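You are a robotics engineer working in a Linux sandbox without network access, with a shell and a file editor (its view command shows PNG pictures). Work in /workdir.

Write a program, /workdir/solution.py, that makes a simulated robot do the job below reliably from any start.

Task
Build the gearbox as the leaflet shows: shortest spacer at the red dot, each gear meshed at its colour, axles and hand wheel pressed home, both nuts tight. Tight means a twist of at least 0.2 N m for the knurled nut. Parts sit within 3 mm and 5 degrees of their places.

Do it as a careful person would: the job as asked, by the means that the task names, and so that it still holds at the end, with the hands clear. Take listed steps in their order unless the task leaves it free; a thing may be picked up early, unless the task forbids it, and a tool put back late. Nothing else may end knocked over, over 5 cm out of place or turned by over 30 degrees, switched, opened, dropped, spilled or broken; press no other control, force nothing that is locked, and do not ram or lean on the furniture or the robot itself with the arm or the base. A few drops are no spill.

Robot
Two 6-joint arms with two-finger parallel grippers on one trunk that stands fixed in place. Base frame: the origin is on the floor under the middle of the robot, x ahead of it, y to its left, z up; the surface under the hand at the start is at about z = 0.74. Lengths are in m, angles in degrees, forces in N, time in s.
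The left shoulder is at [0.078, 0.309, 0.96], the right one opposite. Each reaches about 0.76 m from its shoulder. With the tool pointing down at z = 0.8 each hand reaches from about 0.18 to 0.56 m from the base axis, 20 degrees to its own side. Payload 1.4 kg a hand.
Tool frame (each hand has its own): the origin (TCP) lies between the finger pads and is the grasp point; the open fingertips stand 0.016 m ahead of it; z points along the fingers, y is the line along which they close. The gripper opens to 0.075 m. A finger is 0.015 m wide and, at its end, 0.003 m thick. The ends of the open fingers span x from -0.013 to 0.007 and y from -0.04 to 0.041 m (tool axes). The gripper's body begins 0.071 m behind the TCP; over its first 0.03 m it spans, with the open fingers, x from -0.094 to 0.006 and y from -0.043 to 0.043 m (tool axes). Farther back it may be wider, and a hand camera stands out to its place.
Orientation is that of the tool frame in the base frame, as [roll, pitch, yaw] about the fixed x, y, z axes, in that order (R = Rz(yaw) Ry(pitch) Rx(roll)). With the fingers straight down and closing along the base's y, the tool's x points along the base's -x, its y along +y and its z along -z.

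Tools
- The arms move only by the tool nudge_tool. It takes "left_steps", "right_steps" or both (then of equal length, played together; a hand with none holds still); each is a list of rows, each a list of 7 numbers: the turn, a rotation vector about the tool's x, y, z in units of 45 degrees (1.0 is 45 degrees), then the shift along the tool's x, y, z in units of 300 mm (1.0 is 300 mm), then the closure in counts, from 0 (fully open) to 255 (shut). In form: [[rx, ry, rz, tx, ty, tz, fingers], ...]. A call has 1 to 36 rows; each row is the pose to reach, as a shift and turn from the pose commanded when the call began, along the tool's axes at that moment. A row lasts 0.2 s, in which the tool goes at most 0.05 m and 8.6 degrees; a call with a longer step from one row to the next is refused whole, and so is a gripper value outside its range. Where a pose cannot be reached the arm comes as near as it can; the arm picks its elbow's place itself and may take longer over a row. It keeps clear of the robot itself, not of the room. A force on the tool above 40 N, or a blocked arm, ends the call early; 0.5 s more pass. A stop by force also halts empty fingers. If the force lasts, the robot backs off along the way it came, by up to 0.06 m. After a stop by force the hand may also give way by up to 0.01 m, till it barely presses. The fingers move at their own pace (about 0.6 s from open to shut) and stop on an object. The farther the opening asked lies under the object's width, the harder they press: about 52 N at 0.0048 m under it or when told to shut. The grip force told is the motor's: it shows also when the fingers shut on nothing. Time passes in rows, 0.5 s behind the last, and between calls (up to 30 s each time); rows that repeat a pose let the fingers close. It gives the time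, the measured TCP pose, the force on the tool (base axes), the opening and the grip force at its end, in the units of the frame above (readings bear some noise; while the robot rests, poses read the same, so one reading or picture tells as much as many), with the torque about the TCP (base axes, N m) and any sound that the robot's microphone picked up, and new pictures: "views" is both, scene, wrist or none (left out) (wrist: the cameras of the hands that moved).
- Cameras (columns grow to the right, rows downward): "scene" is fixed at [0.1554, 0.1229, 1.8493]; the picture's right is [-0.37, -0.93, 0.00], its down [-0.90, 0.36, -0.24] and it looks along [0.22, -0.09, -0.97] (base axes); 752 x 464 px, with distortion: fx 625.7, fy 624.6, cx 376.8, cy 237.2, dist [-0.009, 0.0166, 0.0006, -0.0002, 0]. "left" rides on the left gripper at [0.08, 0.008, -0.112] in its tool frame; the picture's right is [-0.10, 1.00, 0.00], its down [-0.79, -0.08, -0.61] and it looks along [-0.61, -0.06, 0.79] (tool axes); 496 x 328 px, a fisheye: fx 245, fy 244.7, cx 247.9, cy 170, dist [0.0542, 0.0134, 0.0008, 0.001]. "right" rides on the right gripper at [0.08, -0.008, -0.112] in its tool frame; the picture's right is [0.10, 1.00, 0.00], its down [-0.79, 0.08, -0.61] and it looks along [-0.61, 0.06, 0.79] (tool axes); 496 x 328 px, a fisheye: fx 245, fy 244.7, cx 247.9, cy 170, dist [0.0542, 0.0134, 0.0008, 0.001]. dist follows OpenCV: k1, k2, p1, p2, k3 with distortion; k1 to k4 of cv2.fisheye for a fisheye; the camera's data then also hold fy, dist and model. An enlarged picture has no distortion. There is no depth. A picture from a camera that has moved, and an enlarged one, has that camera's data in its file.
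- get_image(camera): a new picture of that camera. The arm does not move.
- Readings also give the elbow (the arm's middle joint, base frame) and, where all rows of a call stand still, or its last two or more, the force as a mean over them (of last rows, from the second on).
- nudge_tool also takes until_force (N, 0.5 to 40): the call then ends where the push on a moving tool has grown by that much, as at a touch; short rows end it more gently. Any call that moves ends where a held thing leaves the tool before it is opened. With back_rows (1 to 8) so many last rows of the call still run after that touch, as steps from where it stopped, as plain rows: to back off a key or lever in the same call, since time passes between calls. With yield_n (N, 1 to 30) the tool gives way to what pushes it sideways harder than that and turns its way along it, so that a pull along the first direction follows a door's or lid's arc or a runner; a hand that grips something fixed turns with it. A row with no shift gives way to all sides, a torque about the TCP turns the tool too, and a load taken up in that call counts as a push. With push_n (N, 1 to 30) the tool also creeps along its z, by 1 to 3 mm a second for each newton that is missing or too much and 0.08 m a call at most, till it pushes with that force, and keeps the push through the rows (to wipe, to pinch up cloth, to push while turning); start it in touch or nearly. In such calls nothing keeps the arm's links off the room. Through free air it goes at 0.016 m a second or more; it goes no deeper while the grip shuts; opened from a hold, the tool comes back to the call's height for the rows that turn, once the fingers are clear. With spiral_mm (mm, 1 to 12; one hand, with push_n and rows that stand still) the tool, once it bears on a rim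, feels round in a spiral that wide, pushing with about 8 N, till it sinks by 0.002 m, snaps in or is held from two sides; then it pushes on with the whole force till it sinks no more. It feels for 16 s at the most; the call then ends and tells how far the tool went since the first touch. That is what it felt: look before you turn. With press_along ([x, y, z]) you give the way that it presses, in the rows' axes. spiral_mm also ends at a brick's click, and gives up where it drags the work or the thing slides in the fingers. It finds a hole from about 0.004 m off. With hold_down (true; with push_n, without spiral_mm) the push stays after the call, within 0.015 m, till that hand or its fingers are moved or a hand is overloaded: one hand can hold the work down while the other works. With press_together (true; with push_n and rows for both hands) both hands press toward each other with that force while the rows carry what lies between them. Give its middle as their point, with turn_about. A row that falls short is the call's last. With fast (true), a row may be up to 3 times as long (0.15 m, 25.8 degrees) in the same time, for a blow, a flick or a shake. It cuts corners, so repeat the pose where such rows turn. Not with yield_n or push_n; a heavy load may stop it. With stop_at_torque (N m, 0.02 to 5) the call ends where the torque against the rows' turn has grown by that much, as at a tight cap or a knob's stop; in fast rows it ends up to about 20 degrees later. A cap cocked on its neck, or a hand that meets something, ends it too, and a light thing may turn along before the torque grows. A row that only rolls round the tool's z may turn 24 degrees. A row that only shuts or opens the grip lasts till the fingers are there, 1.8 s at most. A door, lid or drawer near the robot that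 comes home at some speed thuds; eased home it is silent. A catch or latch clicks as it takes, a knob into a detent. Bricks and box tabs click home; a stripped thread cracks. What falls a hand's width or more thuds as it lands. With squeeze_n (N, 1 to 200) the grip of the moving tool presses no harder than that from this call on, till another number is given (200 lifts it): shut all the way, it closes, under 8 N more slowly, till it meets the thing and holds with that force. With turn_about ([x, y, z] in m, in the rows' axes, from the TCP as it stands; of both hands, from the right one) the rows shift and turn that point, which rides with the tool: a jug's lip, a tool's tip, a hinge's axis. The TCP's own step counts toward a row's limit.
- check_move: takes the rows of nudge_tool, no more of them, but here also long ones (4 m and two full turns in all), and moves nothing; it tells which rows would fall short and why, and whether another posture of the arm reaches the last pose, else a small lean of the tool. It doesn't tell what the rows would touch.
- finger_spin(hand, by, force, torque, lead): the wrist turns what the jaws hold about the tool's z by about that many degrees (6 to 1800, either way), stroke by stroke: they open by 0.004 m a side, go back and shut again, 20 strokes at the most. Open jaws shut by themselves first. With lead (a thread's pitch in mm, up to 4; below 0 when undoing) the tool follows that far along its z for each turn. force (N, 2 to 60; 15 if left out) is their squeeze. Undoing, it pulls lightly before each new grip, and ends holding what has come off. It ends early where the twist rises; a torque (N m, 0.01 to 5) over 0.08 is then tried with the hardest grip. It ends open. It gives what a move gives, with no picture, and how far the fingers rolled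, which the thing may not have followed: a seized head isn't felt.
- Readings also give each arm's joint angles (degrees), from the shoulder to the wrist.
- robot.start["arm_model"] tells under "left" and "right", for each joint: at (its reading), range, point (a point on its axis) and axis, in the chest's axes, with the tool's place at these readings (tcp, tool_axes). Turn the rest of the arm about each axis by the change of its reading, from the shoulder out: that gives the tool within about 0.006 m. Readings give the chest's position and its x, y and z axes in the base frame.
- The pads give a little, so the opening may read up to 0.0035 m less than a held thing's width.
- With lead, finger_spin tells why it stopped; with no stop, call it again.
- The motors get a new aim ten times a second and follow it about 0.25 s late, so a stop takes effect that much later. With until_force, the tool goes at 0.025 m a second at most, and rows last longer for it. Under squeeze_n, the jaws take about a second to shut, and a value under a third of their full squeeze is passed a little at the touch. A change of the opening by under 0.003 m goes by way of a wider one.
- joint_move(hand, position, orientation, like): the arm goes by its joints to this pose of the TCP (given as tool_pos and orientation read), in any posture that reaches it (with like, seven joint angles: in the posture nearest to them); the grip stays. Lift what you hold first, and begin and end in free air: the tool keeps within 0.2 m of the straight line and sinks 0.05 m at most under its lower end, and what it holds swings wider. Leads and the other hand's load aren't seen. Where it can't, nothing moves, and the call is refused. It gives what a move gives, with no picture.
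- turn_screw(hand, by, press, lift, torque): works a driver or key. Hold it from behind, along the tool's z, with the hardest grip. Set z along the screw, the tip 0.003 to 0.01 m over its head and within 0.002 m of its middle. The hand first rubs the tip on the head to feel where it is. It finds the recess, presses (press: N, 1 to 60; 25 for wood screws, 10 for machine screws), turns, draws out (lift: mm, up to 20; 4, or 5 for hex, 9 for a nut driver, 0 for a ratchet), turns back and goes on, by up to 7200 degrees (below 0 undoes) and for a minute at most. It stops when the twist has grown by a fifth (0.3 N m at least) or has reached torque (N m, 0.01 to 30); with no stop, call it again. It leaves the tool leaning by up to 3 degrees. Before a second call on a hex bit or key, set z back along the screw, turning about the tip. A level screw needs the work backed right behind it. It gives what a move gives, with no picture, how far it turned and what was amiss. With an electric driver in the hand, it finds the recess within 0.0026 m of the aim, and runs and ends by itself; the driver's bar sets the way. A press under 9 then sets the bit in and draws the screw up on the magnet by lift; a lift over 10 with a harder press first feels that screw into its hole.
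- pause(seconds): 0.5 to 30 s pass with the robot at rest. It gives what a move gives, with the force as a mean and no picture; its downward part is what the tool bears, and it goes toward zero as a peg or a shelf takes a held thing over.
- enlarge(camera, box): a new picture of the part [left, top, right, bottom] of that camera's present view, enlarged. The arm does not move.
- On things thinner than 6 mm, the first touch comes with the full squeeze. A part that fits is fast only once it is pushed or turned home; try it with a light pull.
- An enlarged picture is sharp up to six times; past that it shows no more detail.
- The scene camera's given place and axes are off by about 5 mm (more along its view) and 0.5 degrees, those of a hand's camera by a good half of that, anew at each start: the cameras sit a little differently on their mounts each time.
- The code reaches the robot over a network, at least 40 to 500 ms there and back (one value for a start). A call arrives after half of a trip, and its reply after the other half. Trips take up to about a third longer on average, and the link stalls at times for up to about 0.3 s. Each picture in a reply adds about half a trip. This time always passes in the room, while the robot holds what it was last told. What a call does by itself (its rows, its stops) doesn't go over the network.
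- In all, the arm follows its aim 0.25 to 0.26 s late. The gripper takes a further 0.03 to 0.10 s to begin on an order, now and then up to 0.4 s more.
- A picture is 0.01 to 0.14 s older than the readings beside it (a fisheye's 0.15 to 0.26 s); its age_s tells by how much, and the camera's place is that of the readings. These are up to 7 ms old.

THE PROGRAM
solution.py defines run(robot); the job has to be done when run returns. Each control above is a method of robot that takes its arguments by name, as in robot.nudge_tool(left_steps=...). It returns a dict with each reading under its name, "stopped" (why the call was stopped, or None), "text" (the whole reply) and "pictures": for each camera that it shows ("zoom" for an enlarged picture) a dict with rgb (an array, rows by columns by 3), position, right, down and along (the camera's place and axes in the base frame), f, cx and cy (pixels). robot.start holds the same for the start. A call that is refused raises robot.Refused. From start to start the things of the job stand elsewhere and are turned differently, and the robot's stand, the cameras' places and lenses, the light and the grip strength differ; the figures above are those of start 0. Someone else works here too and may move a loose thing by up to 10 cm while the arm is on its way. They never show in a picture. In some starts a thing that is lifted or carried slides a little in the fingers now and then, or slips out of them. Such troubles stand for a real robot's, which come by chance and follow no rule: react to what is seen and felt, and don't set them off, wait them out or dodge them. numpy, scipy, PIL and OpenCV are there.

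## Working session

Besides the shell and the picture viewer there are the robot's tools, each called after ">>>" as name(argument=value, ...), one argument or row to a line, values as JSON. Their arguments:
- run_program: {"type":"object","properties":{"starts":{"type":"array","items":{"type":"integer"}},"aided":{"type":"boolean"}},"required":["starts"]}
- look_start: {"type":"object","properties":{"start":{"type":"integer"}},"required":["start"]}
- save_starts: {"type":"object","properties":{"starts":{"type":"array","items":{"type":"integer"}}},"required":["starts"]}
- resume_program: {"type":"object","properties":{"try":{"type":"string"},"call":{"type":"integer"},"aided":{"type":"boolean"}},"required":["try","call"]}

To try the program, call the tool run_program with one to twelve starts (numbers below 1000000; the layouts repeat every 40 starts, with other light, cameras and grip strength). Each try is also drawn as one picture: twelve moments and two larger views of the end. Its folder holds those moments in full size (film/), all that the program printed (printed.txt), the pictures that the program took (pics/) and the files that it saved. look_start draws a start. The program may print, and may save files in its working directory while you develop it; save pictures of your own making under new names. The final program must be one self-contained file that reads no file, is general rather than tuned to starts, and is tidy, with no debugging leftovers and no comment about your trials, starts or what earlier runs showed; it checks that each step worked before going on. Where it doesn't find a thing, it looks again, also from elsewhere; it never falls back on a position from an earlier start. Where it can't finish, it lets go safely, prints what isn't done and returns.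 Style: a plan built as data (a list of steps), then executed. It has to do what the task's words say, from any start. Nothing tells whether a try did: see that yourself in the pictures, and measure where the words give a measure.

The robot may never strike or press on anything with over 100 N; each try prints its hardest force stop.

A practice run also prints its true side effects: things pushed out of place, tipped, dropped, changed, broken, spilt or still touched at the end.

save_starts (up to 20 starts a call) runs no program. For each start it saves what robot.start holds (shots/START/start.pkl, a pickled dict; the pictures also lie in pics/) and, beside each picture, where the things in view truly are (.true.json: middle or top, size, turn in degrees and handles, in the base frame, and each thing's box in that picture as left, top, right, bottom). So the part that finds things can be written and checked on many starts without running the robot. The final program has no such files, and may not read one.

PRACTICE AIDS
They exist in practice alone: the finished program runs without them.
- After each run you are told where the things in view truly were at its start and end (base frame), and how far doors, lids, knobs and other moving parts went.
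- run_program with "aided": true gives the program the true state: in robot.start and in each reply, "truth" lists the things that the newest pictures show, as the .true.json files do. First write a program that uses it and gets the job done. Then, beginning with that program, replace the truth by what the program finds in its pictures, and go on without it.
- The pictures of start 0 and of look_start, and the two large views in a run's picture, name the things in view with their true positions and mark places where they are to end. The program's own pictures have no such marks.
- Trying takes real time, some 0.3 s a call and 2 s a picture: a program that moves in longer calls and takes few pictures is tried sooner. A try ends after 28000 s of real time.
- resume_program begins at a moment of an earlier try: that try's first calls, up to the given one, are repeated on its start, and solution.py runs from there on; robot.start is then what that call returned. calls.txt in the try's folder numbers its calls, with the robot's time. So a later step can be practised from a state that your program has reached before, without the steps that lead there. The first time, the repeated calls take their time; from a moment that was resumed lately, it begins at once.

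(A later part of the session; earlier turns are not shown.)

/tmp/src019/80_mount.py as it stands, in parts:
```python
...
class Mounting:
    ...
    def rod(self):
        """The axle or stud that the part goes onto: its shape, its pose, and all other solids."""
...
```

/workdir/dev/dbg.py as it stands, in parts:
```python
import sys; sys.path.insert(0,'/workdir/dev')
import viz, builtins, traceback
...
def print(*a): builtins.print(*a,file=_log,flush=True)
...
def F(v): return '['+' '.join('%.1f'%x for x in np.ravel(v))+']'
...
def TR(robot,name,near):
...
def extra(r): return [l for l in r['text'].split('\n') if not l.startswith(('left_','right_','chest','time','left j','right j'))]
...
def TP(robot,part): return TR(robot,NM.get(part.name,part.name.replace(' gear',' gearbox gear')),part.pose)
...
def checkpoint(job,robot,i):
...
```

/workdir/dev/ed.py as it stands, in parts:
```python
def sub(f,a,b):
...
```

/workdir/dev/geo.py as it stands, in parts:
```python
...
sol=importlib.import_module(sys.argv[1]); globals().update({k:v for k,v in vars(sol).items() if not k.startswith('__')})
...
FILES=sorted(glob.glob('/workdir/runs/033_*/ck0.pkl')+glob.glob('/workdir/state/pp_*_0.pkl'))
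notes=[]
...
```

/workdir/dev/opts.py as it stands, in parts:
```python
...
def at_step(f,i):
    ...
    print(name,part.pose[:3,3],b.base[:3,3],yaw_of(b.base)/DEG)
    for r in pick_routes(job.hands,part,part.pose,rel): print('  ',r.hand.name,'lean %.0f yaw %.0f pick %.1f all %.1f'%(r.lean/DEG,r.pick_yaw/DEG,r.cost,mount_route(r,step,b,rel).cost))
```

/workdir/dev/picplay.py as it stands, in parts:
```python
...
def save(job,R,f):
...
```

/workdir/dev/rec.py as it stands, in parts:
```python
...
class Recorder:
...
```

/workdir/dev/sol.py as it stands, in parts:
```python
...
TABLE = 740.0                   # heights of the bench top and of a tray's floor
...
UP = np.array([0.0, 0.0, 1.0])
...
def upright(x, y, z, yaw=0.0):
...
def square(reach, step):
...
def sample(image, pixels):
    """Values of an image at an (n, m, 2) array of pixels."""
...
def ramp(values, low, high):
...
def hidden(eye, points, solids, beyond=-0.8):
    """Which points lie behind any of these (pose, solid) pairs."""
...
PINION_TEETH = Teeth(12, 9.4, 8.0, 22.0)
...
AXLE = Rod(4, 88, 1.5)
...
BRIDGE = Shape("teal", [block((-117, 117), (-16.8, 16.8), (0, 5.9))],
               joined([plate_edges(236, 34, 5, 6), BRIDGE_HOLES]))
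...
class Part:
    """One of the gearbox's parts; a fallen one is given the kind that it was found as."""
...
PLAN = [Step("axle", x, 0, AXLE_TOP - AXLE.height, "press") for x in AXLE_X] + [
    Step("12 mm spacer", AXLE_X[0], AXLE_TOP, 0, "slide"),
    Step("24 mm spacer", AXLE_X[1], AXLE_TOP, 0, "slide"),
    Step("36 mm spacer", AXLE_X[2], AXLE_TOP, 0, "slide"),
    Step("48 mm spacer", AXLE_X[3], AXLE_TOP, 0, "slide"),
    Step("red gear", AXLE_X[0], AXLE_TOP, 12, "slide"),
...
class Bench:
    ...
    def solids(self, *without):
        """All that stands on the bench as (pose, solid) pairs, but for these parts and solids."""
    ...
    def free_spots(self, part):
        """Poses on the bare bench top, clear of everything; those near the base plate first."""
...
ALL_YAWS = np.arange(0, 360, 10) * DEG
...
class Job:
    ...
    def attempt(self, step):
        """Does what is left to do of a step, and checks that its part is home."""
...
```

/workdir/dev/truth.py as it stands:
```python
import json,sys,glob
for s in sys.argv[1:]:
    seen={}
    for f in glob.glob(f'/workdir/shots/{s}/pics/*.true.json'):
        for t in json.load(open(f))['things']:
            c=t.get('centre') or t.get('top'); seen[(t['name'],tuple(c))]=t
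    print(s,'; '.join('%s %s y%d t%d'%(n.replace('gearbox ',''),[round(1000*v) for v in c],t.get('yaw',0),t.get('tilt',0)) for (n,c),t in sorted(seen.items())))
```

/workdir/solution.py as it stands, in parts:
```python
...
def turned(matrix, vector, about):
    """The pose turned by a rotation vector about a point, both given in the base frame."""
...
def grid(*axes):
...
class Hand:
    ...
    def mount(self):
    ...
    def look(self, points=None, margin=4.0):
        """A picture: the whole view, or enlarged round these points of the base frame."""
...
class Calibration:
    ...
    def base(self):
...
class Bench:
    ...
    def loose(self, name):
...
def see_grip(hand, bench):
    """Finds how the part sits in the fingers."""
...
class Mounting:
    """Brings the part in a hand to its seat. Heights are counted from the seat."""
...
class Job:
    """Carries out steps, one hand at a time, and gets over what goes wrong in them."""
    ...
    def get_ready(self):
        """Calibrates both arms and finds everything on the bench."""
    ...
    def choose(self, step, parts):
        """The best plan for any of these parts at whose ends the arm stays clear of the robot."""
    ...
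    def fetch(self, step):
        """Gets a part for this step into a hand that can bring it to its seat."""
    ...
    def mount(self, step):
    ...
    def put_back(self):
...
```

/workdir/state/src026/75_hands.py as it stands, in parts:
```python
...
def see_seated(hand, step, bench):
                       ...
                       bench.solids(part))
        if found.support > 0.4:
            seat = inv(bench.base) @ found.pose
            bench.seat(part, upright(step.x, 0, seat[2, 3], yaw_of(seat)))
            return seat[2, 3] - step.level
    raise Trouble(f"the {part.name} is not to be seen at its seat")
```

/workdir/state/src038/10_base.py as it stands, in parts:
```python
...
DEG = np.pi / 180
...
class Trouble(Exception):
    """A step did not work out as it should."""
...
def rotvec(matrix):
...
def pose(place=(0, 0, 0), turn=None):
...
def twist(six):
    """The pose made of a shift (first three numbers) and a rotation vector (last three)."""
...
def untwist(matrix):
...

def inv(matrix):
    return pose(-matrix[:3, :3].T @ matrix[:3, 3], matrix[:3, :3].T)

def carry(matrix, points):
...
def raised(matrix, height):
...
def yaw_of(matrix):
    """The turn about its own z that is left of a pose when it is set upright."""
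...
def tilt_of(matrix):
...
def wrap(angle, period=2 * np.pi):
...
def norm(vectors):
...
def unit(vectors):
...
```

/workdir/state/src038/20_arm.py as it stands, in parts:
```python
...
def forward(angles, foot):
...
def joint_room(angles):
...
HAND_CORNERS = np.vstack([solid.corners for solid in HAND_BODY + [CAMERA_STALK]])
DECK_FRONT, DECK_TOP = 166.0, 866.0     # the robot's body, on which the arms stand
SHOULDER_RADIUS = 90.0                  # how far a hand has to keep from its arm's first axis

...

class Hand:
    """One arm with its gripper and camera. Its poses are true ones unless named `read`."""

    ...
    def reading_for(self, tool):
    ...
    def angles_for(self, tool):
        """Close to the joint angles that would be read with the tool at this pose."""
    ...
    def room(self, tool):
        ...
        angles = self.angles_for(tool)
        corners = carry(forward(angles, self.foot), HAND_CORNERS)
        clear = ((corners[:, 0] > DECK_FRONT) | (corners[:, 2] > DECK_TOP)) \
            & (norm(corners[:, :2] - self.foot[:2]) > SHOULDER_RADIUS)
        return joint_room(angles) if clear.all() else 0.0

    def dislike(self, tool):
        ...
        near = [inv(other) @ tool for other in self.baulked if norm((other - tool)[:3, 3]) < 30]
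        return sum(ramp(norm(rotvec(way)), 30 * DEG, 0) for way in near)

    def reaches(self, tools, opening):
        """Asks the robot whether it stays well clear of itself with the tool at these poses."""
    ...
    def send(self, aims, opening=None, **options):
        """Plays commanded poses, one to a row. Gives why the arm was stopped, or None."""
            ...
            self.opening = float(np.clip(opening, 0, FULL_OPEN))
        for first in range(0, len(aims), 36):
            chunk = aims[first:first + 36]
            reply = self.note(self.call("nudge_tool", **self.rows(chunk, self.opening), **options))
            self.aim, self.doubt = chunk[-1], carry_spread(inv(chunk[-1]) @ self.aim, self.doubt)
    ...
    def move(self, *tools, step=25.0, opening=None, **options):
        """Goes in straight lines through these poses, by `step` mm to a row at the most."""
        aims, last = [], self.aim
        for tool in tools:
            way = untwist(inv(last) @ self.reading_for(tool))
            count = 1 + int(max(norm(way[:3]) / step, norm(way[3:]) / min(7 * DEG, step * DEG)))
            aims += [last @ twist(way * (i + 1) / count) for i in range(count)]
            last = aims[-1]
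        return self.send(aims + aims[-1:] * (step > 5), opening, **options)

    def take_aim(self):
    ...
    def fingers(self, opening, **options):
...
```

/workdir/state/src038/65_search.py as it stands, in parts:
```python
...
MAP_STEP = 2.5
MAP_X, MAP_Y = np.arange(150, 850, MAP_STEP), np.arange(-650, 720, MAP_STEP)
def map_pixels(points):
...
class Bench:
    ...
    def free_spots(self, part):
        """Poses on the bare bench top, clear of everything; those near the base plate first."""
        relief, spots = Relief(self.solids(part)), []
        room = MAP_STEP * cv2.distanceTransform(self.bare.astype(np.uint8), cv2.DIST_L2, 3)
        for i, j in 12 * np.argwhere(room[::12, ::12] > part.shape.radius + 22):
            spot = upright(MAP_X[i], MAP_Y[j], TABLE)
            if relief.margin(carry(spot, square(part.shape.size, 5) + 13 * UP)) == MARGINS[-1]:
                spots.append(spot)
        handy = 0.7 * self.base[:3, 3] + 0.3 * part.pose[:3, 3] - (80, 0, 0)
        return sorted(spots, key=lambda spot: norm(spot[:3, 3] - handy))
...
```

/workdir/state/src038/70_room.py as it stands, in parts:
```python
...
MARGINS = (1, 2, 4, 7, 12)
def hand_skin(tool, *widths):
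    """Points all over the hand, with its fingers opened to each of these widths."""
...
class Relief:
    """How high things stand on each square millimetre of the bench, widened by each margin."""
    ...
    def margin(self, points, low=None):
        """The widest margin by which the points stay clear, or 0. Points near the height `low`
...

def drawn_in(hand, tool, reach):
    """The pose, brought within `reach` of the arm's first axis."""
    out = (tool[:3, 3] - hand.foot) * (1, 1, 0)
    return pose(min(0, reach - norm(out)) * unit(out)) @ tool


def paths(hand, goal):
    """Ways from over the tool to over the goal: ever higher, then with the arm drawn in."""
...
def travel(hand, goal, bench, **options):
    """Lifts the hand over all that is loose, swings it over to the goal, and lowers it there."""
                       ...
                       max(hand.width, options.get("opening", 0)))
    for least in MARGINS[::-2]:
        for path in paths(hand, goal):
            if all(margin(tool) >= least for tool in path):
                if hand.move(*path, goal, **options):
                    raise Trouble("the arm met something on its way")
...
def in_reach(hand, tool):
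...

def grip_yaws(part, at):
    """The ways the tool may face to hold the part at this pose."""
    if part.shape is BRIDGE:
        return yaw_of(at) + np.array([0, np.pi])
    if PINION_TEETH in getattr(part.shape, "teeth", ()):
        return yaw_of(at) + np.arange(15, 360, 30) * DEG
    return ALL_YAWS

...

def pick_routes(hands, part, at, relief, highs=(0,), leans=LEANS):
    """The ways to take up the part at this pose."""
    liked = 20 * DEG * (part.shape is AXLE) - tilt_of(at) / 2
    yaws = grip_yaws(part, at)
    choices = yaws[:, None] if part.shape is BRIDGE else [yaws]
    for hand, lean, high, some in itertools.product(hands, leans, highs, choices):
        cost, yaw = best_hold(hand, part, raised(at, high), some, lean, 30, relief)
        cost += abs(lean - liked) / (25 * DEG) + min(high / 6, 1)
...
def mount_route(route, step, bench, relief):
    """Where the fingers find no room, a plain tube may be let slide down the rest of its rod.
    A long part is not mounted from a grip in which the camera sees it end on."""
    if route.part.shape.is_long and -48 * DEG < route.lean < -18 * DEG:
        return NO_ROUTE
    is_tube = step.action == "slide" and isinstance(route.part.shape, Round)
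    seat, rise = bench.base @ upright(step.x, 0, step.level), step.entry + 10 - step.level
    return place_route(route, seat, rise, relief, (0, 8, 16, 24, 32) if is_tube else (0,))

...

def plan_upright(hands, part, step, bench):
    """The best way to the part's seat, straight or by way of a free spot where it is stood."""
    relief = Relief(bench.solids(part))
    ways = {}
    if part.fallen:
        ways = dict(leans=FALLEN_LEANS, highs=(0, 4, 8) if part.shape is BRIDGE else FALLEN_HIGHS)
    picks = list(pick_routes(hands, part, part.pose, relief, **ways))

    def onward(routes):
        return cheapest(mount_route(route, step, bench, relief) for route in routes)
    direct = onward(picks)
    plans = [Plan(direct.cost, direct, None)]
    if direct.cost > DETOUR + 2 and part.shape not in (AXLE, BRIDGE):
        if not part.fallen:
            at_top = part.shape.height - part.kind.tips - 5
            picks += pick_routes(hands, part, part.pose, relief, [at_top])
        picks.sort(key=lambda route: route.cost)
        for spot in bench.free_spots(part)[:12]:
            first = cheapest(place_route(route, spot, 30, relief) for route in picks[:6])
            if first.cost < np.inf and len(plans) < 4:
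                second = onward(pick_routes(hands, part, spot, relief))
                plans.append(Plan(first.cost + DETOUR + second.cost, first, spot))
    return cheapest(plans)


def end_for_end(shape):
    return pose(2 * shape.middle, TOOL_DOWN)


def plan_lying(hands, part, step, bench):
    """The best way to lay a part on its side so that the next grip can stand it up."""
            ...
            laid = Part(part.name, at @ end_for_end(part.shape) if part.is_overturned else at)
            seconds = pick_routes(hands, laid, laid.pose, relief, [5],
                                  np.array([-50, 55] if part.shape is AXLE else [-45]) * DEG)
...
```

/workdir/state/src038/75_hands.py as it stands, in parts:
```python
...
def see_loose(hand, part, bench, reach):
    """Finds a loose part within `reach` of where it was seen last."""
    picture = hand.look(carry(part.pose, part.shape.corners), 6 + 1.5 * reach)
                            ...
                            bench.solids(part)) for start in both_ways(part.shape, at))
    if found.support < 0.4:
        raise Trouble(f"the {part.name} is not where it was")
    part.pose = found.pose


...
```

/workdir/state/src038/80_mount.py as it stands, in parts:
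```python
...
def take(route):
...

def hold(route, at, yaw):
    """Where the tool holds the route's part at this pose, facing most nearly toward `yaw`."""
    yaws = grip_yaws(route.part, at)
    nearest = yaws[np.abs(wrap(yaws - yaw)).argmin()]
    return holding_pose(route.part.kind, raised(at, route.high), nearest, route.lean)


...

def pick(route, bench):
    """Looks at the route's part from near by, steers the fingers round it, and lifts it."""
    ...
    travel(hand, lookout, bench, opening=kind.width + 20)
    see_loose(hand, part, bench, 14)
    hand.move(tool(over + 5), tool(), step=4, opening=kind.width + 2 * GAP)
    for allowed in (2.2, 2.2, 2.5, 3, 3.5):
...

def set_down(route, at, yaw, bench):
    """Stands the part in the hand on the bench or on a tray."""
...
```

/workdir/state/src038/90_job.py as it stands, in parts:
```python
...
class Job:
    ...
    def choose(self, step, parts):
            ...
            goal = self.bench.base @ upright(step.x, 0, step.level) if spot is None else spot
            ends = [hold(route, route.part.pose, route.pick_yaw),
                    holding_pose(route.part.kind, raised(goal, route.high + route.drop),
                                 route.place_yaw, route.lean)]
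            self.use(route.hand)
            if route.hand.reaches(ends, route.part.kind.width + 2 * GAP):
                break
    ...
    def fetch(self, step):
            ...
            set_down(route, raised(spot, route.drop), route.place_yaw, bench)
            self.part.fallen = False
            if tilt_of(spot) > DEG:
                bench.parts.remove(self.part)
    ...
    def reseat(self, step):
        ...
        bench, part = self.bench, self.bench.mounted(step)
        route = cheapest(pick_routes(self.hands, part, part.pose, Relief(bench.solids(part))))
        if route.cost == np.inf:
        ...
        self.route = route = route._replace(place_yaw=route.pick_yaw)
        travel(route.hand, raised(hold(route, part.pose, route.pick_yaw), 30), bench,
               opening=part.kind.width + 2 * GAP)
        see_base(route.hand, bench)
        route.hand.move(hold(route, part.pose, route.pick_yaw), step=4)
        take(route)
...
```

```bash
cd /workdir && export OMP_NUM_THREADS=1; cat > /tmp/e1.py <<'E'
import sys; sys.path.insert(0,'/workdir/dev')
from ed import sub
sub('src/10_base.py','''def inv(matrix):''','''def stepped(start, end, step):
    """Poses on the straight way from one to the other, at most `step` mm and 7 degrees apart."""
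    way = untwist(inv(start) @ end)
    count = 1 + int(max(norm(way[:3]) / step, norm(way[3:]) / min(7 * DEG, step * DEG)))
    return [start @ twist(way * (i + 1) / count) for i in range(count)]


def inv(matrix):''')
sub('src/20_arm.py','''        for first in range(0, len(aims), 36):
            chunk = aims[first:first + 36]
''','''        while aims:
            aims = stepped(self.aim, aims[0], 45) + aims[1:]
            chunk, aims = aims[:36], aims[36:]
''')
sub('src/20_arm.py','''        aims, last = [], self.aim
        for tool in tools:
            way = untwist(inv(last) @ self.reading_for(tool))
            count = 1 + int(max(norm(way[:3]) / step, norm(way[3:]) / min(7 * DEG, step * DEG)))
            aims += [last @ twist(way * (i + 1) / count) for i in range(count)]
            last = aims[-1]
        return self.send(aims + aims[-1:] * (step > 5), opening, **options)
''','''        aims = [self.aim]
        for tool in tools:
            aims += stepped(aims[-1], self.reading_for(tool), step)
        return self.send(aims[1:] + aims[-1:] * (step > 5), opening, **options)
''')
sub('src/20_arm.py','''# how far a hand has to keep from its arm's first axis''','''# how far a hand has to keep from each arm's first axis''')
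sub('src/20_arm.py','''class Hand:
''','''def meets_body(angles, foot):
    corners = carry(forward(angles, foot), HAND_CORNERS)
    at_deck = (corners[:, 0] < DECK_FRONT) & (corners[:, 2] < DECK_TOP)
    return (at_deck | (norm(np.abs(corners[:, :2]) - np.abs(foot[:2])) < SHOULDER_RADIUS)).any()


class Hand:
''')
sub('src/20_arm.py','''        corners = carry(forward(angles, self.foot), HAND_CORNERS)
        clear = ((corners[:, 0] > DECK_FRONT) | (corners[:, 2] > DECK_TOP)) \\
            & (norm(corners[:, :2] - self.foot[:2]) > SHOULDER_RADIUS)
        return joint_room(angles) if clear.all() else 0.0
''','''        return 0.0 if meets_body(angles, self.foot) else joint_room(angles)
''')
sub('src/20_arm.py','''        return sum(ramp(norm(rotvec(way)), 30 * DEG, 0) for way in near)''',
'''        return sum(max(0.2, 1 - norm(rotvec(way)) / (30 * DEG)) for way in near)''')

sub('src/70_room.py','''def drawn_in(hand, tool, reach):
    """The pose, brought within `reach` of the arm's first axis."""
    out = (tool[:3, 3] - hand.foot) * (1, 1, 0)
    return pose(min(0, reach - norm(out)) * unit(out)) @ tool
''','''def drawn_in(hand, tool, reach):
    """The pose, brought within `reach` of the arm's first axis, but well clear of it."""
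    out = (tool[:3, 3] - hand.foot) * (1, 1, 0)
    return pose(np.clip(norm(out), 225, reach) * unit(out) - out) @ tool
''')
sub('src/70_room.py','''    for least in MARGINS[::-2]:
        for path in paths(hand, goal):
            if all(margin(tool) >= least for tool in path):
''','''    for wary, least in itertools.product((True, False), MARGINS[::-2]):
        for path in paths(hand, goal):
            if wary and any(meets_body(hand.angles_for(tool), hand.foot) for tool in path[1:-1]):
                continue
            if all(margin(tool) >= least for tool in path):
''')
sub('src/70_room.py','''    """Where the fingers find no room, a plain tube may be let slide down the rest of its rod.
    A long part is not mounted from a grip in which the camera sees it end on."""
    if route.part.shape.is_long and -48 * DEG < route.lean < -18 * DEG:
        return NO_ROUTE
    is_tube = step.action == "slide" and isinstance(route.part.shape, Round)
''','''    """Where the fingers find no room, a plain tube may be let slide down the rest of its rod.
    A long part is not mounted from a grip in which the camera sees it end on."""
    shape, lean = route.part.shape, route.lean / DEG
    if (shape.is_long and -48 < lean < -18) or (shape is BRIDGE and lean > 42):
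        return NO_ROUTE
    is_tube = step.action == "slide" and isinstance(shape, Round)
''')
sub('src/70_room.py','''def plan_upright(hands, part, step, bench):
    """The best way to the part's seat, straight or by way of a free spot where it is stood."""
    relief = Relief(bench.solids(part))
    ways = {}
    if part.fallen:
        ways = dict(leans=FALLEN_LEANS, highs=(0, 4, 8) if part.shape is BRIDGE else FALLEN_HIGHS)
    picks = list(pick_routes(hands, part, part.pose, relief, **ways))

    def onward(routes):
        return cheapest(mount_route(route, step, bench, relief) for route in routes)
    direct = onward(picks)
    plans = [Plan(direct.cost, direct, None)]
    if direct.cost > DETOUR + 2 and part.shape not in (AXLE, BRIDGE):
        if not part.fallen:
            at_top = part.shape.height - part.kind.tips - 5
            picks += pick_routes(hands, part, part.pose, relief, [at_top])
        picks.sort(key=lambda route: route.cost)
        for spot in bench.free_spots(part)[:12]:
            first = cheapest(place_route(route, spot, 30, relief) for route in picks[:6])
            if first.cost < np.inf and len(plans) < 4:
                second = onward(pick_routes(hands, part, spot, relief))
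                plans.append(Plan(first.cost + DETOUR + second.cost, first, spot))
    return cheapest(plans)
''','''def plan_upright(hands, part, step, bench):
    """The best way to the part's seat, straight or by way of a free spot where it is stood."""
    relief, at_top = Relief(bench.solids(part)), part.shape.height - part.kind.tips - 5
    is_bridge = part.shape is BRIDGE

    def picks(part, highs=(0,), leans=LEANS):
        return sorted(pick_routes(hands, part, relief, highs, leans), key=lambda route: route.cost)

    def onward(routes):
        return cheapest(mount_route(route, step, bench, relief) for route in routes)

    if part.fallen:
        firsts = picks(part, (0, at_top / 2, at_top) if is_bridge else FALLEN_HIGHS, FALLEN_LEANS)
    else:
        firsts = picks(part)
    direct, firsts = onward(firsts), firsts[:6]
    plans = [Plan(direct.cost, direct, None)]
    if direct.cost < DETOUR + 2 or part.shape is AXLE:
        return plans[0]
    if not part.fallen:
        firsts += picks(part, [at_top])[:4] + picks(part, leans=-LEANS[1:9])[:4]
    for spot in bench.free_spots(part)[:24]:
        first = cheapest(place_route(route, spot, 30, relief) for route in firsts)
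        if first.cost < np.inf:
            second = onward(picks(Part(part.name, spot), [at_top * is_bridge]))
            plans.append(Plan(first.cost + DETOUR + second.cost, first, spot))
        if sum(plan.cost < np.inf for plan in plans) > 3:
            break
    return cheapest(plans)
''')
sub('src/70_room.py','''def pick_routes(hands, part, at, relief, highs=(0,), leans=LEANS):
    """The ways to take up the part at this pose."""
    liked = 20 * DEG * (part.shape is AXLE) - tilt_of(at) / 2
    yaws = grip_yaws(part, at)
''','''def pick_routes(hands, part, relief, highs=(0,), leans=LEANS):
    """The ways to take up the part."""
    liked = 20 * DEG * (part.shape is AXLE) - tilt_of(part.pose) / 2
    yaws = grip_yaws(part)
''')
sub('src/70_room.py','raised(at, high), some, lean, 30, relief)','raised(part.pose, high), some, lean, 30, relief)')
sub('src/70_room.py','''def grip_yaws(part, at):
    """The ways the tool may face to hold the part at this pose."""
    if part.shape is BRIDGE:
        return yaw_of(at) + np.array([0, np.pi])
    if PINION_TEETH in getattr(part.shape, "teeth", ()):
        return yaw_of(at) + np.arange(15, 360, 30) * DEG
''','''def grip_yaws(part):
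    """The ways the tool may face to hold the part."""
    if part.shape is BRIDGE:
        return yaw_of(part.pose) + np.array([0, np.pi])
    if PINION_TEETH in getattr(part.shape, "teeth", ()):
        return yaw_of(part.pose) + np.arange(15, 360, 30) * DEG
''')
sub('src/70_room.py','pick_routes(hands, laid, laid.pose, relief, [5],','pick_routes(hands, laid, relief, [5],')
sub('src/90_job.py','pick_routes(self.hands, part, part.pose, Relief','pick_routes(self.hands, part, Relief')
sub('src/80_mount.py','''def hold(route, at, yaw):
    """Where the tool holds the route's part at this pose, facing most nearly toward `yaw`."""
    yaws = grip_yaws(route.part, at)
    nearest = yaws[np.abs(wrap(yaws - yaw)).argmin()]
    return holding_pose(route.part.kind, raised(at, route.high), nearest, route.lean)
''','''def hold(route, height=0.0):
    """Where the tool takes hold of the route's part as that stands now, or a pose over it."""
    part, yaws = route.part, grip_yaws(route.part)
    nearest = yaws[np.abs(wrap(yaws - route.pick_yaw)).argmin()]
    return holding_pose(part.kind, raised(part.pose, route.high + height), nearest, route.lean)
''')
sub('src/90_job.py','''            ends = [hold(route, route.part.pose, route.pick_yaw),
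                    holding_pose(route.part.kind, raised(goal, route.high + route.drop),
                                 route.place_yaw, route.lean)]
            self.use(route.hand)
            if route.hand.reaches(ends, route.part.kind.width + 2 * GAP):''','''            end = holding_pose(route.part.kind, raised(goal, route.high + route.drop),
                               route.place_yaw, route.lean)
            self.use(route.hand)
            if route.hand.reaches([hold(route), end], route.part.kind.width + 2 * GAP):''')
sub('src/90_job.py','''        travel(route.hand, raised(hold(route, part.pose, route.pick_yaw), 30), bench,
               opening=part.kind.width + 2 * GAP)''','''        travel(route.hand, hold(route, 30), bench, opening=part.kind.width + 2 * GAP)''')
sub('src/90_job.py','route.hand.move(hold(route, part.pose, route.pick_yaw), step=4)','route.hand.move(hold(route), step=4)')
sub('src/90_job.py','''            self.part.fallen = False
''','''            self.part.fallen = self.part.shape is BRIDGE        # off its rack, it lies flat
''')
s=open('src/80_mount.py').read()
a=s.index('def pick(route, bench):'); b=s.index('def set_down(')
s=s[:a]+'''def reach_round(route, bench):
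    """Looks at the route's part from near by, and steers the open fingers round it. If it does not
    show from down there, another look from above tells whether it is gone or only hidden."""
    hand, part, width = route.hand, route.part, route.part.kind.width
    over, relief = headroom(part, hold(route)), Relief(bench.solids(part))
    lookout = max((in_reach(hand, hold(route, over + more)) for more in range(20, 100, 8)),
                  key=lambda at: min(relief.margin(hand_skin(at, width + 20)), 7))
    travel(hand, lookout, bench, opening=width + 20)
    for is_hidden in (False, True):
        find_loose(hand, part, bench)
        hand.move(hold(route, over + 5), hold(route), step=4, opening=width + 2 * GAP)
        if is_hidden or see_loose(hand, part, bench, 4):
            break
        hand.move(hold(route, over + 5), lookout, step=4)
    for allowed in (2.2, 2.2, 2.5, 3, 3.5):
        miss = (hold(route) - hand.tool)[:3, 3]
        if norm(miss) < allowed:
            return
        if norm(miss) < 20:
            hand.send([pose(0.7 * miss) @ hand.aim])
            see_loose(hand, part, bench, 4)
    hand.baulked.append(hold(route))
    raise Trouble(f"the fingers do not get round the {part.name}")


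def pick(route, bench):
    """Takes the route's part and lifts it a little."""
    hand, part = route.hand, route.part
    reach_round(route, bench)
    part.rest = raised(part.pose, part.rest[2, 3] - part.pose[2, 3])
    if part.fallen and route.high:
        hand.send([raised(hand.aim, min((hold(route) - hand.tool)[2, 3], 0) - 2.5)] * 2)
    take(route)
    hand.move(hold(route, 30), step=5)
    check_hold(hand)


'''+s[b:]
s=s.replace('''    see_loose(hand, part, bench, 14)
    hand.fingers(0)''','''    find_loose(hand, part, bench)
    hand.fingers(0)''')
open('src/80_mount.py','w').write(s)
sub('src/75_hands.py','''    """Finds a loose part within `reach` of where it was seen last."""''','''    """Tells whether a loose part shows within `reach` of where it was, and notes its pose."""''')
sub('src/75_hands.py','''    if found.support < 0.4:
        raise Trouble(f"the {part.name} is not where it was")
    part.pose = found.pose
''','''    if found.support > 0.4:
        part.pose = found.pose
    return found.support > 0.4


def find_loose(hand, part, bench):
    if not see_loose(hand, part, bench, 14):
        raise Trouble(f"the {part.name} is not where it was")
''')
E
python3 /tmp/e1.py && python3 dev/build.py && awk 'length>100' src/*.py; cat dev/x_full.py; cat dev/dbg.py | head -80; cat /tmp/ppall.txt | wc -l
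```

```text
_run=run
def run(robot):
    robot=Recorder(robot)
    try: _run(robot)
    except Exception: print(traceback.format_exc())
    robot.get_image(camera='scene'); print('END',robot.n,round(time.time()-_t0))
import sys; sys.path.insert(0,'/workdir/dev')
import viz, builtins, traceback
from PIL import Image as _I
_n=[0]; _log=open('log.txt','w')
def print(*a): builtins.print(*a,file=_log,flush=True)
def SN(shape): return next((k for k,v in KINDS.items() if v.shape is shape),None) or next((k for k,v in globals().items() if v is shape),'?')
def show(p,shape,f,solids):
    im=viz.overlay(globals(),p,[(shape,f.pose,solids)],25,gain=1.4); im=cv2.resize(im,(500,500),interpolation=cv2.INTER_AREA)
    cv2.putText(im,f'{_n[0]} c{p.hand.robot.n} {f.support:.2f}',(3,22),0,.8,(255,0,255),2); _I.fromarray(im).save(f'v{_n[0]:03d}.jpg',quality=88); _n[0]+=1
def P6(m): t=untwist(m); return np.r_[t[:3],t[3:]/DEG]
def F(v): return '['+' '.join('%.1f'%x for x in np.ravel(v))+']'
_loc=open('locate.pkl','wb'); _locate=locate
def locate(p,shape,at,ways,spread,solids):
    f=_locate(p,shape,at,ways,spread,solids); who=sys._getframe(1).f_code.co_name.replace('<genexpr>','see_loose')
    near=[(a,s.corners) for a,s in solids if norm(a[:2,3]-at[:2,3])<200]
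    pickle.dump((_n[0],who,p.hand.robot.n,p.hand.name,p.hand.error,p.hand.white,p.read,p.width,SN(shape),at,ways,spread,near,f.pose,f.support),_loc); _loc.flush()
    print(f'   v{_n[0]} {who} {SN(shape)} {f.support:.2f}',F(f.pose[:3,3]-at[:3,3]),F(rotvec(f.pose@inv(at))/DEG)); show(p,shape,f,solids); return f
_fit=fit; _last=[]
def fit(pictures,shape,at,spread,reaches,solids=(),*a,**k):
    f=_fit(pictures,shape,at,spread,reaches,solids,*a,**k)
    if shape in BASE_LOOKS: _last.append((f,pictures[0],shape,at,spread,solids))
    return f
def _logged(fn,who):
    def g(hand,bench):
        _last.clear()
        try: fn(hand,bench)
        finally:
            f,p,shape,at,spread,solids=max(_last,key=lambda l:l[0].support); near=[(a,s.corners) for a,s in solids if norm(a[:2,3]-at[:2,3])<200]
            pickle.dump((_n[0],who,p.hand.robot.n,p.hand.name,p.hand.error,p.hand.white,p.read,p.width,'BASE',at,None,spread,near,f.pose,f.support),_loc)
            print(f'   v{_n[0]} {who} {f.support:.2f}',F(f.pose[:3,3]-at[:3,3]),F(rotvec(f.pose@inv(at))/DEG),len(_last)); show(p,shape,f,solids)
    return g
see_base=_logged(see_base,'base'); follow_base=_logged(follow_base,'follow_base')
def TR(robot,name,near):
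    c=[t for t in robot.truth or [] if name in t['name']]
    if not c: return None
    t=min(c,key=lambda t:norm(1000*np.array(t['centre'][:2])-near[:2,3])); return 'T'+str([round(1000*v) for v in t['centre'][:2]+t['foot_top_z']]+[t['tilt'],t['yaw']])
def extra(r): return [l for l in r['text'].split('\n') if not l.startswith(('left_','right_','chest','time','left j','right j'))]
NM={'12 mm spacer':'shortest spacer','24 mm spacer':'short spacer','36 mm spacer':'long spacer','48 mm spacer':'longest spacer'}
def TP(robot,part): return TR(robot,NM.get(part.name,part.name.replace(' gear',' gearbox gear')),part.pose)
def OFF(s): return F(rot(-s.hand.bearing(s.seat[:3,3])*UP)@s.seat[:3,:3]@s.offset[:3,3])+(F(rotvec(s.offset)/DEG) if s.part.shape is BRIDGE else '')
_go=Mounting.go
def go(s,*h,**k):
    try: _go(s,*h,**k)
    finally: print(f'  c{s.hand.robot.n} go',F(h),'off',OFF(s),'F',F(s.hand.force),s.hand.reply['stopped'] or '',*extra(s.hand.reply))
Mounting.go=go

def _consts():
    G=globals(); d={k:v for k,v in G.items() if isinstance(v,(type,Shape)) and not k.startswith('_')}
    for k,v in KINDS.items(): d['K'+k]=v; d['S'+k]=v.shape
    return d
def checkpoint(job,robot,i):
    ids={id(v):k for k,v in _consts().items()}; ids[id(robot)]='robot'
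    class P(pickle.Pickler):
        def persistent_id(s,o): return ids.get(id(o))
    with open(f'ck{i}.pkl','wb') as f: P(f).dump((job,robot.n))
def restore(d,i,robot):
    C=_consts(); C['robot']=robot
    class U(pickle.Unpickler):
        def persistent_load(s,k): return C[k]
    job,robot.n=U(open(f'/workdir/runs/{d}/ck{i}.pkl','rb')).load(); return job
_tt=Screwing.turn_to
def tt(s,*a,**k):
    r=_tt(s,*a,**k); h=s.hand
    if 'stop_at_torque' in k: print(f'  c{h.robot.n} stroke {h.name} %.0f yaw %.0f'%(s.lean/DEG,(s.yaw-s.middle)/DEG),'w %.1f'%h.width,'off',F(h.tool[:3,3]-s.hold(s.yaw)[:3,3]),'F',F(h.force),'M',h.reply[h.name+'_moment'][2],*[e[:50] for e in extra(h.reply)])
    return r
Screwing.turn_to=tt
_pick=pick
def pick(r,b):
    print(f' c{r.hand.robot.n} pick',r.part.name,F(r.part.pose[:2,3]),r.hand.name,'cost %.1f lean %.0f yaws %.0f %.0f drop %d high %d'%(r.cost,r.lean/DEG,r.pick_yaw/DEG,r.place_yaw/DEG,r.drop,r.high)); _pick(r,b); print('  width %.1f'%r.hand.width)
_examine=examine
def examine(pictures,name,place,bench):
    robot=pictures[0].hand.robot; checkpoint(_job[0],robot,f'e{robot.n}'); part=_examine(pictures,name,place,bench)
    pickle.dump((name,place,[(p.hand.name,p.lens,p.width) for p in pictures],robot.truth),open(f'ex{robot.n}.pkl','wb'))
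    print(f' c{robot.n} EXAMINE',name,F(place),part and (F(carry(part.pose,part.shape.middle)),'tilt %.0f'%(tilt_of(part.pose)/DEG),'over'*(part.kind is not KINDS[name])),TP(robot,part or Part(name,pose(place))))
    viz.grid([viz.overlay(globals(),p,[(part.shape,part.pose,bench.solids())] if part else [],30,1,1.3) for p in pictures],4,f'ex{robot.n}.jpg',240); return part
_job=[None]; _init=Job.__init__
def init(s,r): _init(s,r); _job[0]=s
Job.__init__=init
_carry_out=Job.carry_out
def carry_out(job,step):
6
```

```bash
cd /workdir && export OMP_NUM_THREADS=1; sed -n 80,200p dev/dbg.py; cat dev/rec.py; sed -i 's/pick_routes(job.hands,part,part.pose,rel)/pick_routes(job.hands,part,rel)/' dev/opts.py; cat > dev/plans.py <<'E'
import sys; sys.path.insert(0,'/workdir/dev')
from opts import *
import geo
for arg in sys.argv[2:]:
    n,i=map(int,arg.split(':')); f=next(f for f in FILES if int(f.split('start')[1].split('_')[0].split('/')[0])%40==n)
    job=at_step(f,i); job.hands[0].robot.room=1; geo.cur=PLAN[i]; t=time.time()
    def pk(r,b): print(' ',n,r.part.name,r.part.pose[:3,3],'%.0f'%(yaw_of(r.part.pose)/DEG),r.hand.name,'cost %.1f lean %.0f yaws %.0f %.0f drop %d high %d'%(r.cost,r.lean/DEG,r.pick_yaw/DEG,r.place_yaw/DEG,r.drop,r.high),r.part.kind.frame[0,3]); pick(r,b)
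    sol.pick=pk
    try: job.attempt(PLAN[i]); job.use(None)
    except Trouble as e: print('TROUBLE',e)
    print(n,'%.0fs room %.0f'%(time.time()-t,job.hands[0].robot.room/DEG),[(k,round(float(v),1)) for k,v in notes]); notes.clear()
E
python3 dev/plans.py 36:14 37:17 38:17 38:10 33:4 3:14 27:14; cat /tmp/ppall.txt | wc -l
```

```text
def carry_out(job,step):
    robot=job.hands[0].robot; i=PLAN.index(step); checkpoint(job,robot,i)
    print(f'== step {i} call {robot.n} t {max(h.reply["time"] for h in job.hands)} real {time.time()-_t0:.0f}',step.part)
    _carry_out(job,step); print(' RESULT',TP(robot,job.bench.mounted(step)),'base',TR(robot,'base',job.bench.base))
Job.carry_out=carry_out; _t0=time.time()
_enter=Mounting.enter
def enter(s):
    r=_enter(s); print('  TAP',r,'aside',F(s.aside[:2]),'sway',F(s.sway[:2]),'h %.1f'%(s.height-s.entry)); return r
Mounting.enter=enter
_weed=Calibration.weed
def weed(s):
    print('weed',F([norm(m.miss(s.state)) for m in s.measurements])); _weed(s)
Calibration.weed=weed
import pickle, time
class Recorder:
    def __init__(s,robot):
        s.robot=robot; s.start=robot.start; s.Refused=robot.Refused; s.f=open('calls.pkl','wb'); s.n=0; s.truth=robot.start.get('truth')
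        pickle.dump(robot.start,s.f)
    def __getattr__(s,name):
        def call(**k):
            s.n+=1
            try: r=getattr(s.robot,name)(**k)
            except s.Refused as e:
                pickle.dump((name,k,str(e)),s.f); s.f.flush(); raise
            pickle.dump((name,k,r),s.f); s.f.flush(); s.truth=r.get('truth',s.truth); return r
        return call
7Traceback (most recent call last):
  File "/workdir/dev/plans.py", line 9, in <module>
    try: job.attempt(PLAN[i]); job.use(None)
         ~~~~~~~~~~~^^^^^^^^^
  File "/workdir/dev/sol.py", line 2598, in attempt
    self.mount(step)
    ~~~~~~~~~~^^^^^^
  File "/workdir/dev/sol.py", line 2549, in mount
    self.fetch(step)
    ~~~~~~~~~~^^^^^^
  File "/workdir/dev/sol.py", line 2530, in fetch
    cost, route, spot = self.choose(step, parts)
                        ~~~~~~~~~~~^^^^^^^^^^^^^
  File "/workdir/dev/sol.py", line 2511, in choose
    plan = cheapest(best_plan(self.hands, part, step, self.bench) for part in parts)
  File "/workdir/dev/sol.py", line 1574, in cheapest
    return min(routes, key=lambda route: route.cost, default=NO_ROUTE)
  File "/workdir/dev/sol.py", line 2511, in <genexpr>
    plan = cheapest(best_plan(self.hands, part, step, self.bench) for part in parts)
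                    ~~~~~~~~~^^^^^^^^^^^^^^^^^^^^^^^^^^^^^^^^^^^^
  File "/workdir/dev/sol.py", line 1702, in best_plan
    plan = planner(hands, part, step, bench)
  File "/workdir/dev/sol.py", line 1646, in plan_upright
    for spot in bench.free_spots(part)[:24]:
                ~~~~~~~~~~~~~~~~^^^^^^
  File "/workdir/dev/sol.py", line 1337, in free_spots
    for i, j in 12 * np.argwhere(room[::12, ::12] > part.shape.radius + 22):
                                                    ^^^^^^^^^^^^^^^^^
AttributeError: 'Shape' object has no attribute 'radius'
```

>>> save_starts(
  starts=[79,119,74],
)

```text
shots/79: start.pkl, pics/000_scene.true.json, pics/000_right.true.json, pics/000_left.true.json
shots/119: start.pkl, pics/000_scene.true.json, pics/000_right.true.json, pics/000_left.true.json
shots/74: start.pkl, pics/000_scene.true.json, pics/000_right.true.json, pics/000_left.true.json
```

```bash
cd /workdir && export OMP_NUM_THREADS=1; python3 dev/truth.py 79 119 74 | grep -oE "^[0-9]+|(short|long) spacer [^;]*"; python3 - <<'E'
import sys; sys.path.insert(0,'/workdir/dev')
from ed import sub
sub('src/65_search.py','''        relief, spots = Relief(self.solids(part)), []
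        room = MAP_STEP * cv2.distanceTransform(self.bare.astype(np.uint8), cv2.DIST_L2, 3)
        for i, j in 12 * np.argwhere(room[::12, ::12] > part.shape.radius + 22):
            spot = upright(MAP_X[i], MAP_Y[j], TABLE)
            if relief.margin(carry(spot, square(part.shape.size, 5) + 13 * UP)) == MARGINS[-1]:
                spots.append(spot)
''','''        relief, spots, area, yaws = Relief(self.solids(part)), [], square(part.shape.size, 5), (0,)
        if part.shape is BRIDGE:
            area, yaws = area[np.abs(area[:, 1]) < 30], ALL_YAWS[::3]
        room = MAP_STEP * cv2.distanceTransform(self.bare.astype(np.uint8), cv2.DIST_L2, 3)
        for (i, j), yaw in itertools.product(12 * np.argwhere(room[::12, ::12] > 22), yaws):
            spot = upright(MAP_X[i], MAP_Y[j], TABLE, yaw)
            if sample(room, map_pixels(carry(spot, part.shape.corners))[None]).min() > 22 \\
                    and relief.margin(carry(spot, area + 13 * UP)) == MARGINS[-1]:
                spots.append(spot)
''')
E
python3 dev/build.py; python3 dev/plans.py 36:14 37:17 38:17 38:10 33:4 3:14 27:14; cat /tmp/ppall.txt | wc -l
```

```text
79
long spacer [520, 247, 762] y-142 t0
short spacer [473, 459, 757] y-45 t0
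119
long spacer [520, 247, 762] y-142 t0
short spacer [473, 459, 757] y-45 t0
74
long spacer [356, 84, 746] y143 t90
short spacer [353, 312, 756] y123 t0
  36 bridge [417. 251. 756.] -90 left cost 1.6 lean 5 yaws -90 -90 drop 0 high 7 0.0
  36 bridge [390. -50. 740.] -90 right cost 2.8 lean 40 yaws 90 83 drop 0 high 7 0.0
36 11s room 3 [('<genexpr>', 237.0), ('<genexpr>', 237.0), ('<genexpr>', 227.0), ('<genexpr>', 227.0), ('see_grip', 214.0), ('<genexpr>', 240.0), ('<genexpr>', 240.0), ('<genexpr>', 254.0), ('<genexpr>', 254.0), ('see_grip', 248.0), ('sd', 0.5), ('see_rod_top', 76.0), ('sd', 0.5), ('see_seated', 228.0)]
  37 hand wheel [ 180. -296.  740.] 0 right cost 1.3 lean -30 yaws 10 340 drop 0 high 0 0.0
  37 hand wheel [300. -50. 740.] -30 left cost 0.0 lean 0 yaws 320 330 drop 0 high 0 0.0
37 13s room 10 [('<genexpr>', 57.0), ('<genexpr>', 57.0), ('see_grip', 55.0), ('<genexpr>', 95.0), ('<genexpr>', 95.0), ('see_grip', 93.0), ('sd', 0.4), ('see_rod_top', 86.0), ('sd', 0.3), ('see_seated', 89.0)]
  38 hand wheel [ 205. -276.  740.] 0 left cost 1.8 lean 35 yaws 260 0 drop 0 high 0 0.0
38 5s room 7 [('<genexpr>', 97.0), ('<genexpr>', 97.0), ('see_grip', 87.0), ('sd', 0.4), ('see_rod_top', 78.0), ('sd', 0.3), ('see_seated', 91.0)]
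  38 green gear [210. -59. 740.] 0 left cost 0.3 lean 0 yaws 315 350 drop 0 high 0 0.0
38 3s room 9 [('<genexpr>', 142.0), ('<genexpr>', 124.0), ('see_grip', 127.0), ('sd', 0.3), ('see_rod_top', 40.0), ('sd', 0.3), ('see_seated', 133.0)]
  33 12 mm spacer [488. 200. 744.] 0 right cost 4.8 lean 50 yaws 40 50 drop 0 high 0 0.0
33 10s room 9 [('<genexpr>', 91.0), ('<genexpr>', 0.0), ('<genexpr>', 91.0), ('see_grip', 74.0), ('sd', 0.2), ('see_rod_top', 33.0), ('sd', 0.2), ('see_seated', 83.0)]
  3 bridge [427. 362. 756.] -86 left cost 3.3 lean 40 yaws -86 -91 drop 0 high 0 0.0
3 5s room 7 [('<genexpr>', 236.0), ('<genexpr>', 236.0), ('<genexpr>', 250.0), ('<genexpr>', 250.0), ('see_grip', 236.0), ('sd', 0.5), ('see_rod_top', 74.0), ('sd', 0.4), ('see_seated', 190.0)]
  27 bridge [420. 289. 756.] -90 left cost 2.7 lean 40 yaws -90 16 drop 0 high 0 0.0
27 7s room 9 [('<genexpr>', 241.0), ('<genexpr>', 241.0), ('<genexpr>', 280.0), ('<genexpr>', 280.0), ('see_grip', 265.0), ('sd', 1.3), ('see_rod_top', 73.0), ('sd', 0.5), ('see_seated', 212.0)]
11
```

```bash
cd /workdir && export OMP_NUM_THREADS=1; python3 - <<'E'
import sys; sys.path.insert(0,'/workdir/dev')
from ed import sub
sub('src/70_room.py','lean > 42)','lean > 47)')
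sub('src/70_room.py','picks(Part(part.name, spot), [at_top * is_bridge])','picks(Part(part.name, spot, part.kind), [at_top * is_bridge])')
E
cat > dev/x_jam.py <<'E'
def snap(hand,tag):
    r=hand.robot; p=hand.look(carry(hand.tool,grid((-30,30),(-30,30),(0,40)))); im=np.clip(p.lens['rgb']*1.6,0,255).astype(np.uint8)
    cv2.putText(im,tag,(3,24),0,.9,(255,255,0),2); _I.fromarray(im).save(f'j{r.n:03d}.jpg'); hand.look()
    print(' c%d'%r.n,tag,'F',F(hand.force),'M',hand.reply[hand.name+'_moment'],'w %.1f'%hand.width,hand.holds and TP(r,hand.holds),TR(r,'axle',hand.tool),*extra(hand.reply))
def rock(job,angle,along_rim=True):
    route=job.route; hand=route.hand; part=route.part; tray=job.bench.trays[0]; foot=part.rest[:3,3]; loc=carry(inv(tray),foot)
    k=np.abs(loc[:2]).argmax(); out=np.sign(loc[k])*tray[:3,k]; axis=np.cross(UP,out) if along_rim else out
    t0=part.rest@inv(hand.grip); tools=[turned(t0,a*DEG*axis,foot+3*UP) for a in np.linspace(0,angle,2+int(abs(angle)/4))]
    print('rock',angle,'room %.0f'%(min(hand.room(t) for t in tools)/DEG))
    print(hand.move(*tools,step=5)); snap(hand,f'rock {angle}'); hand.move(*tools[::-1],step=5)
    hand.move(raised(t0,12),step=3); snap(hand,f'lift after {angle}'); hand.move(t0,step=3)
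def run(robot):
    robot=Recorder(robot)
    try:
        job=Job(robot); job.get_ready(); b=job.bench; checkpoint(job,robot,0)
        n=min({39:(436,58),33:(510,-16),36:(545,-61),37:(363,38),38:(366,182)}.items(),key=lambda kv:norm(b.base[:2,3]-kv[1]))[0]
        if n==39:
            step=PLAN[5]; cost,route,spot=job.choose(step,b.loose(step.part)); job.route=route; part=route.part; hand=route.hand
            print(F(carry(inv(b.trays[0]),part.pose[:3,3])),route.lean/DEG,route.pick_yaw/DEG)
            reach_round(route,b); part.rest=raised(part.pose,part.rest[2,3]-part.pose[2,3]); print(F(carry(inv(b.trays[0]),part.pose[:3,3])))
            take(route); checkpoint(job,robot,'J'); print('CK J',robot.n); snap(hand,'held'); t0=part.rest@inv(hand.grip)
            hand.move(raised(t0,12),step=3); snap(hand,'lift'); hand.move(t0,step=3)
            for a in (-20,20,-40,40): rock(job,a)
        elif n==36:
            Mounting.see_sway=lambda s:np.zeros(3)
            g=b.loose('green gear')[0]; cost,route,spot=job.choose(PLAN[10],[g]); job.route=route; pick(route,b)
            far=next(s for s in b.free_spots(g) if s[1,3]<-500 and place_route(route,s,30,Relief(b.solids(g))).cost<9)
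            route=place_route(route,far,30,Relief(b.solids(g))); set_down(route,far,route.place_yaw,b)
            checkpoint(job,robot,14); print('CK 14',robot.n); job.mount(PLAN[14]); print('MOUNTED')
        else:
            for i in {33:(4,),37:(17,),38:(10,17)}[n]:
                job.fetch(PLAN[i]); see_grip(job.hand,b); print('FETCHED',i,robot.n); job.put_back()
            job.use(None)
    except Exception: print(traceback.format_exc())
    robot.get_image(camera='scene'); print('END',robot.n,round(time.time()-_t0))
E
cat >> dev/dbg.py <<'E'
_call=Hand.call
def call(s,control,**k):
    r=_call(s,control,**k)
    if control=='check_move' and 'short' in r['text']: print(f'  c{s.robot.n} CHECK',s.name,r['text'][:160].replace('\n',' '))
    if control=='nudge_tool' and 'stop_at_torque' not in k and (r['stopped'] or 'out of reach' in r['text']): print(f'  c{s.robot.n} SHORT',s.name,F(1000*np.array(r[s.name+'_tool_pos'])),[f.name for f in traceback.extract_stack()[-6:-2]],*[e[:150] for e in extra(r)])
    return r
Hand.call=call
E
python3 dev/build.py rec.py dbg.py x_jam.py; python3 dev/build.py; tail -3 solution.py
```

```text
            job.use(None)
    except Exception: print(traceback.format_exc())
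    robot.get_image(camera='scene'); print('END',robot.n,round(time.time()-_t0))
```

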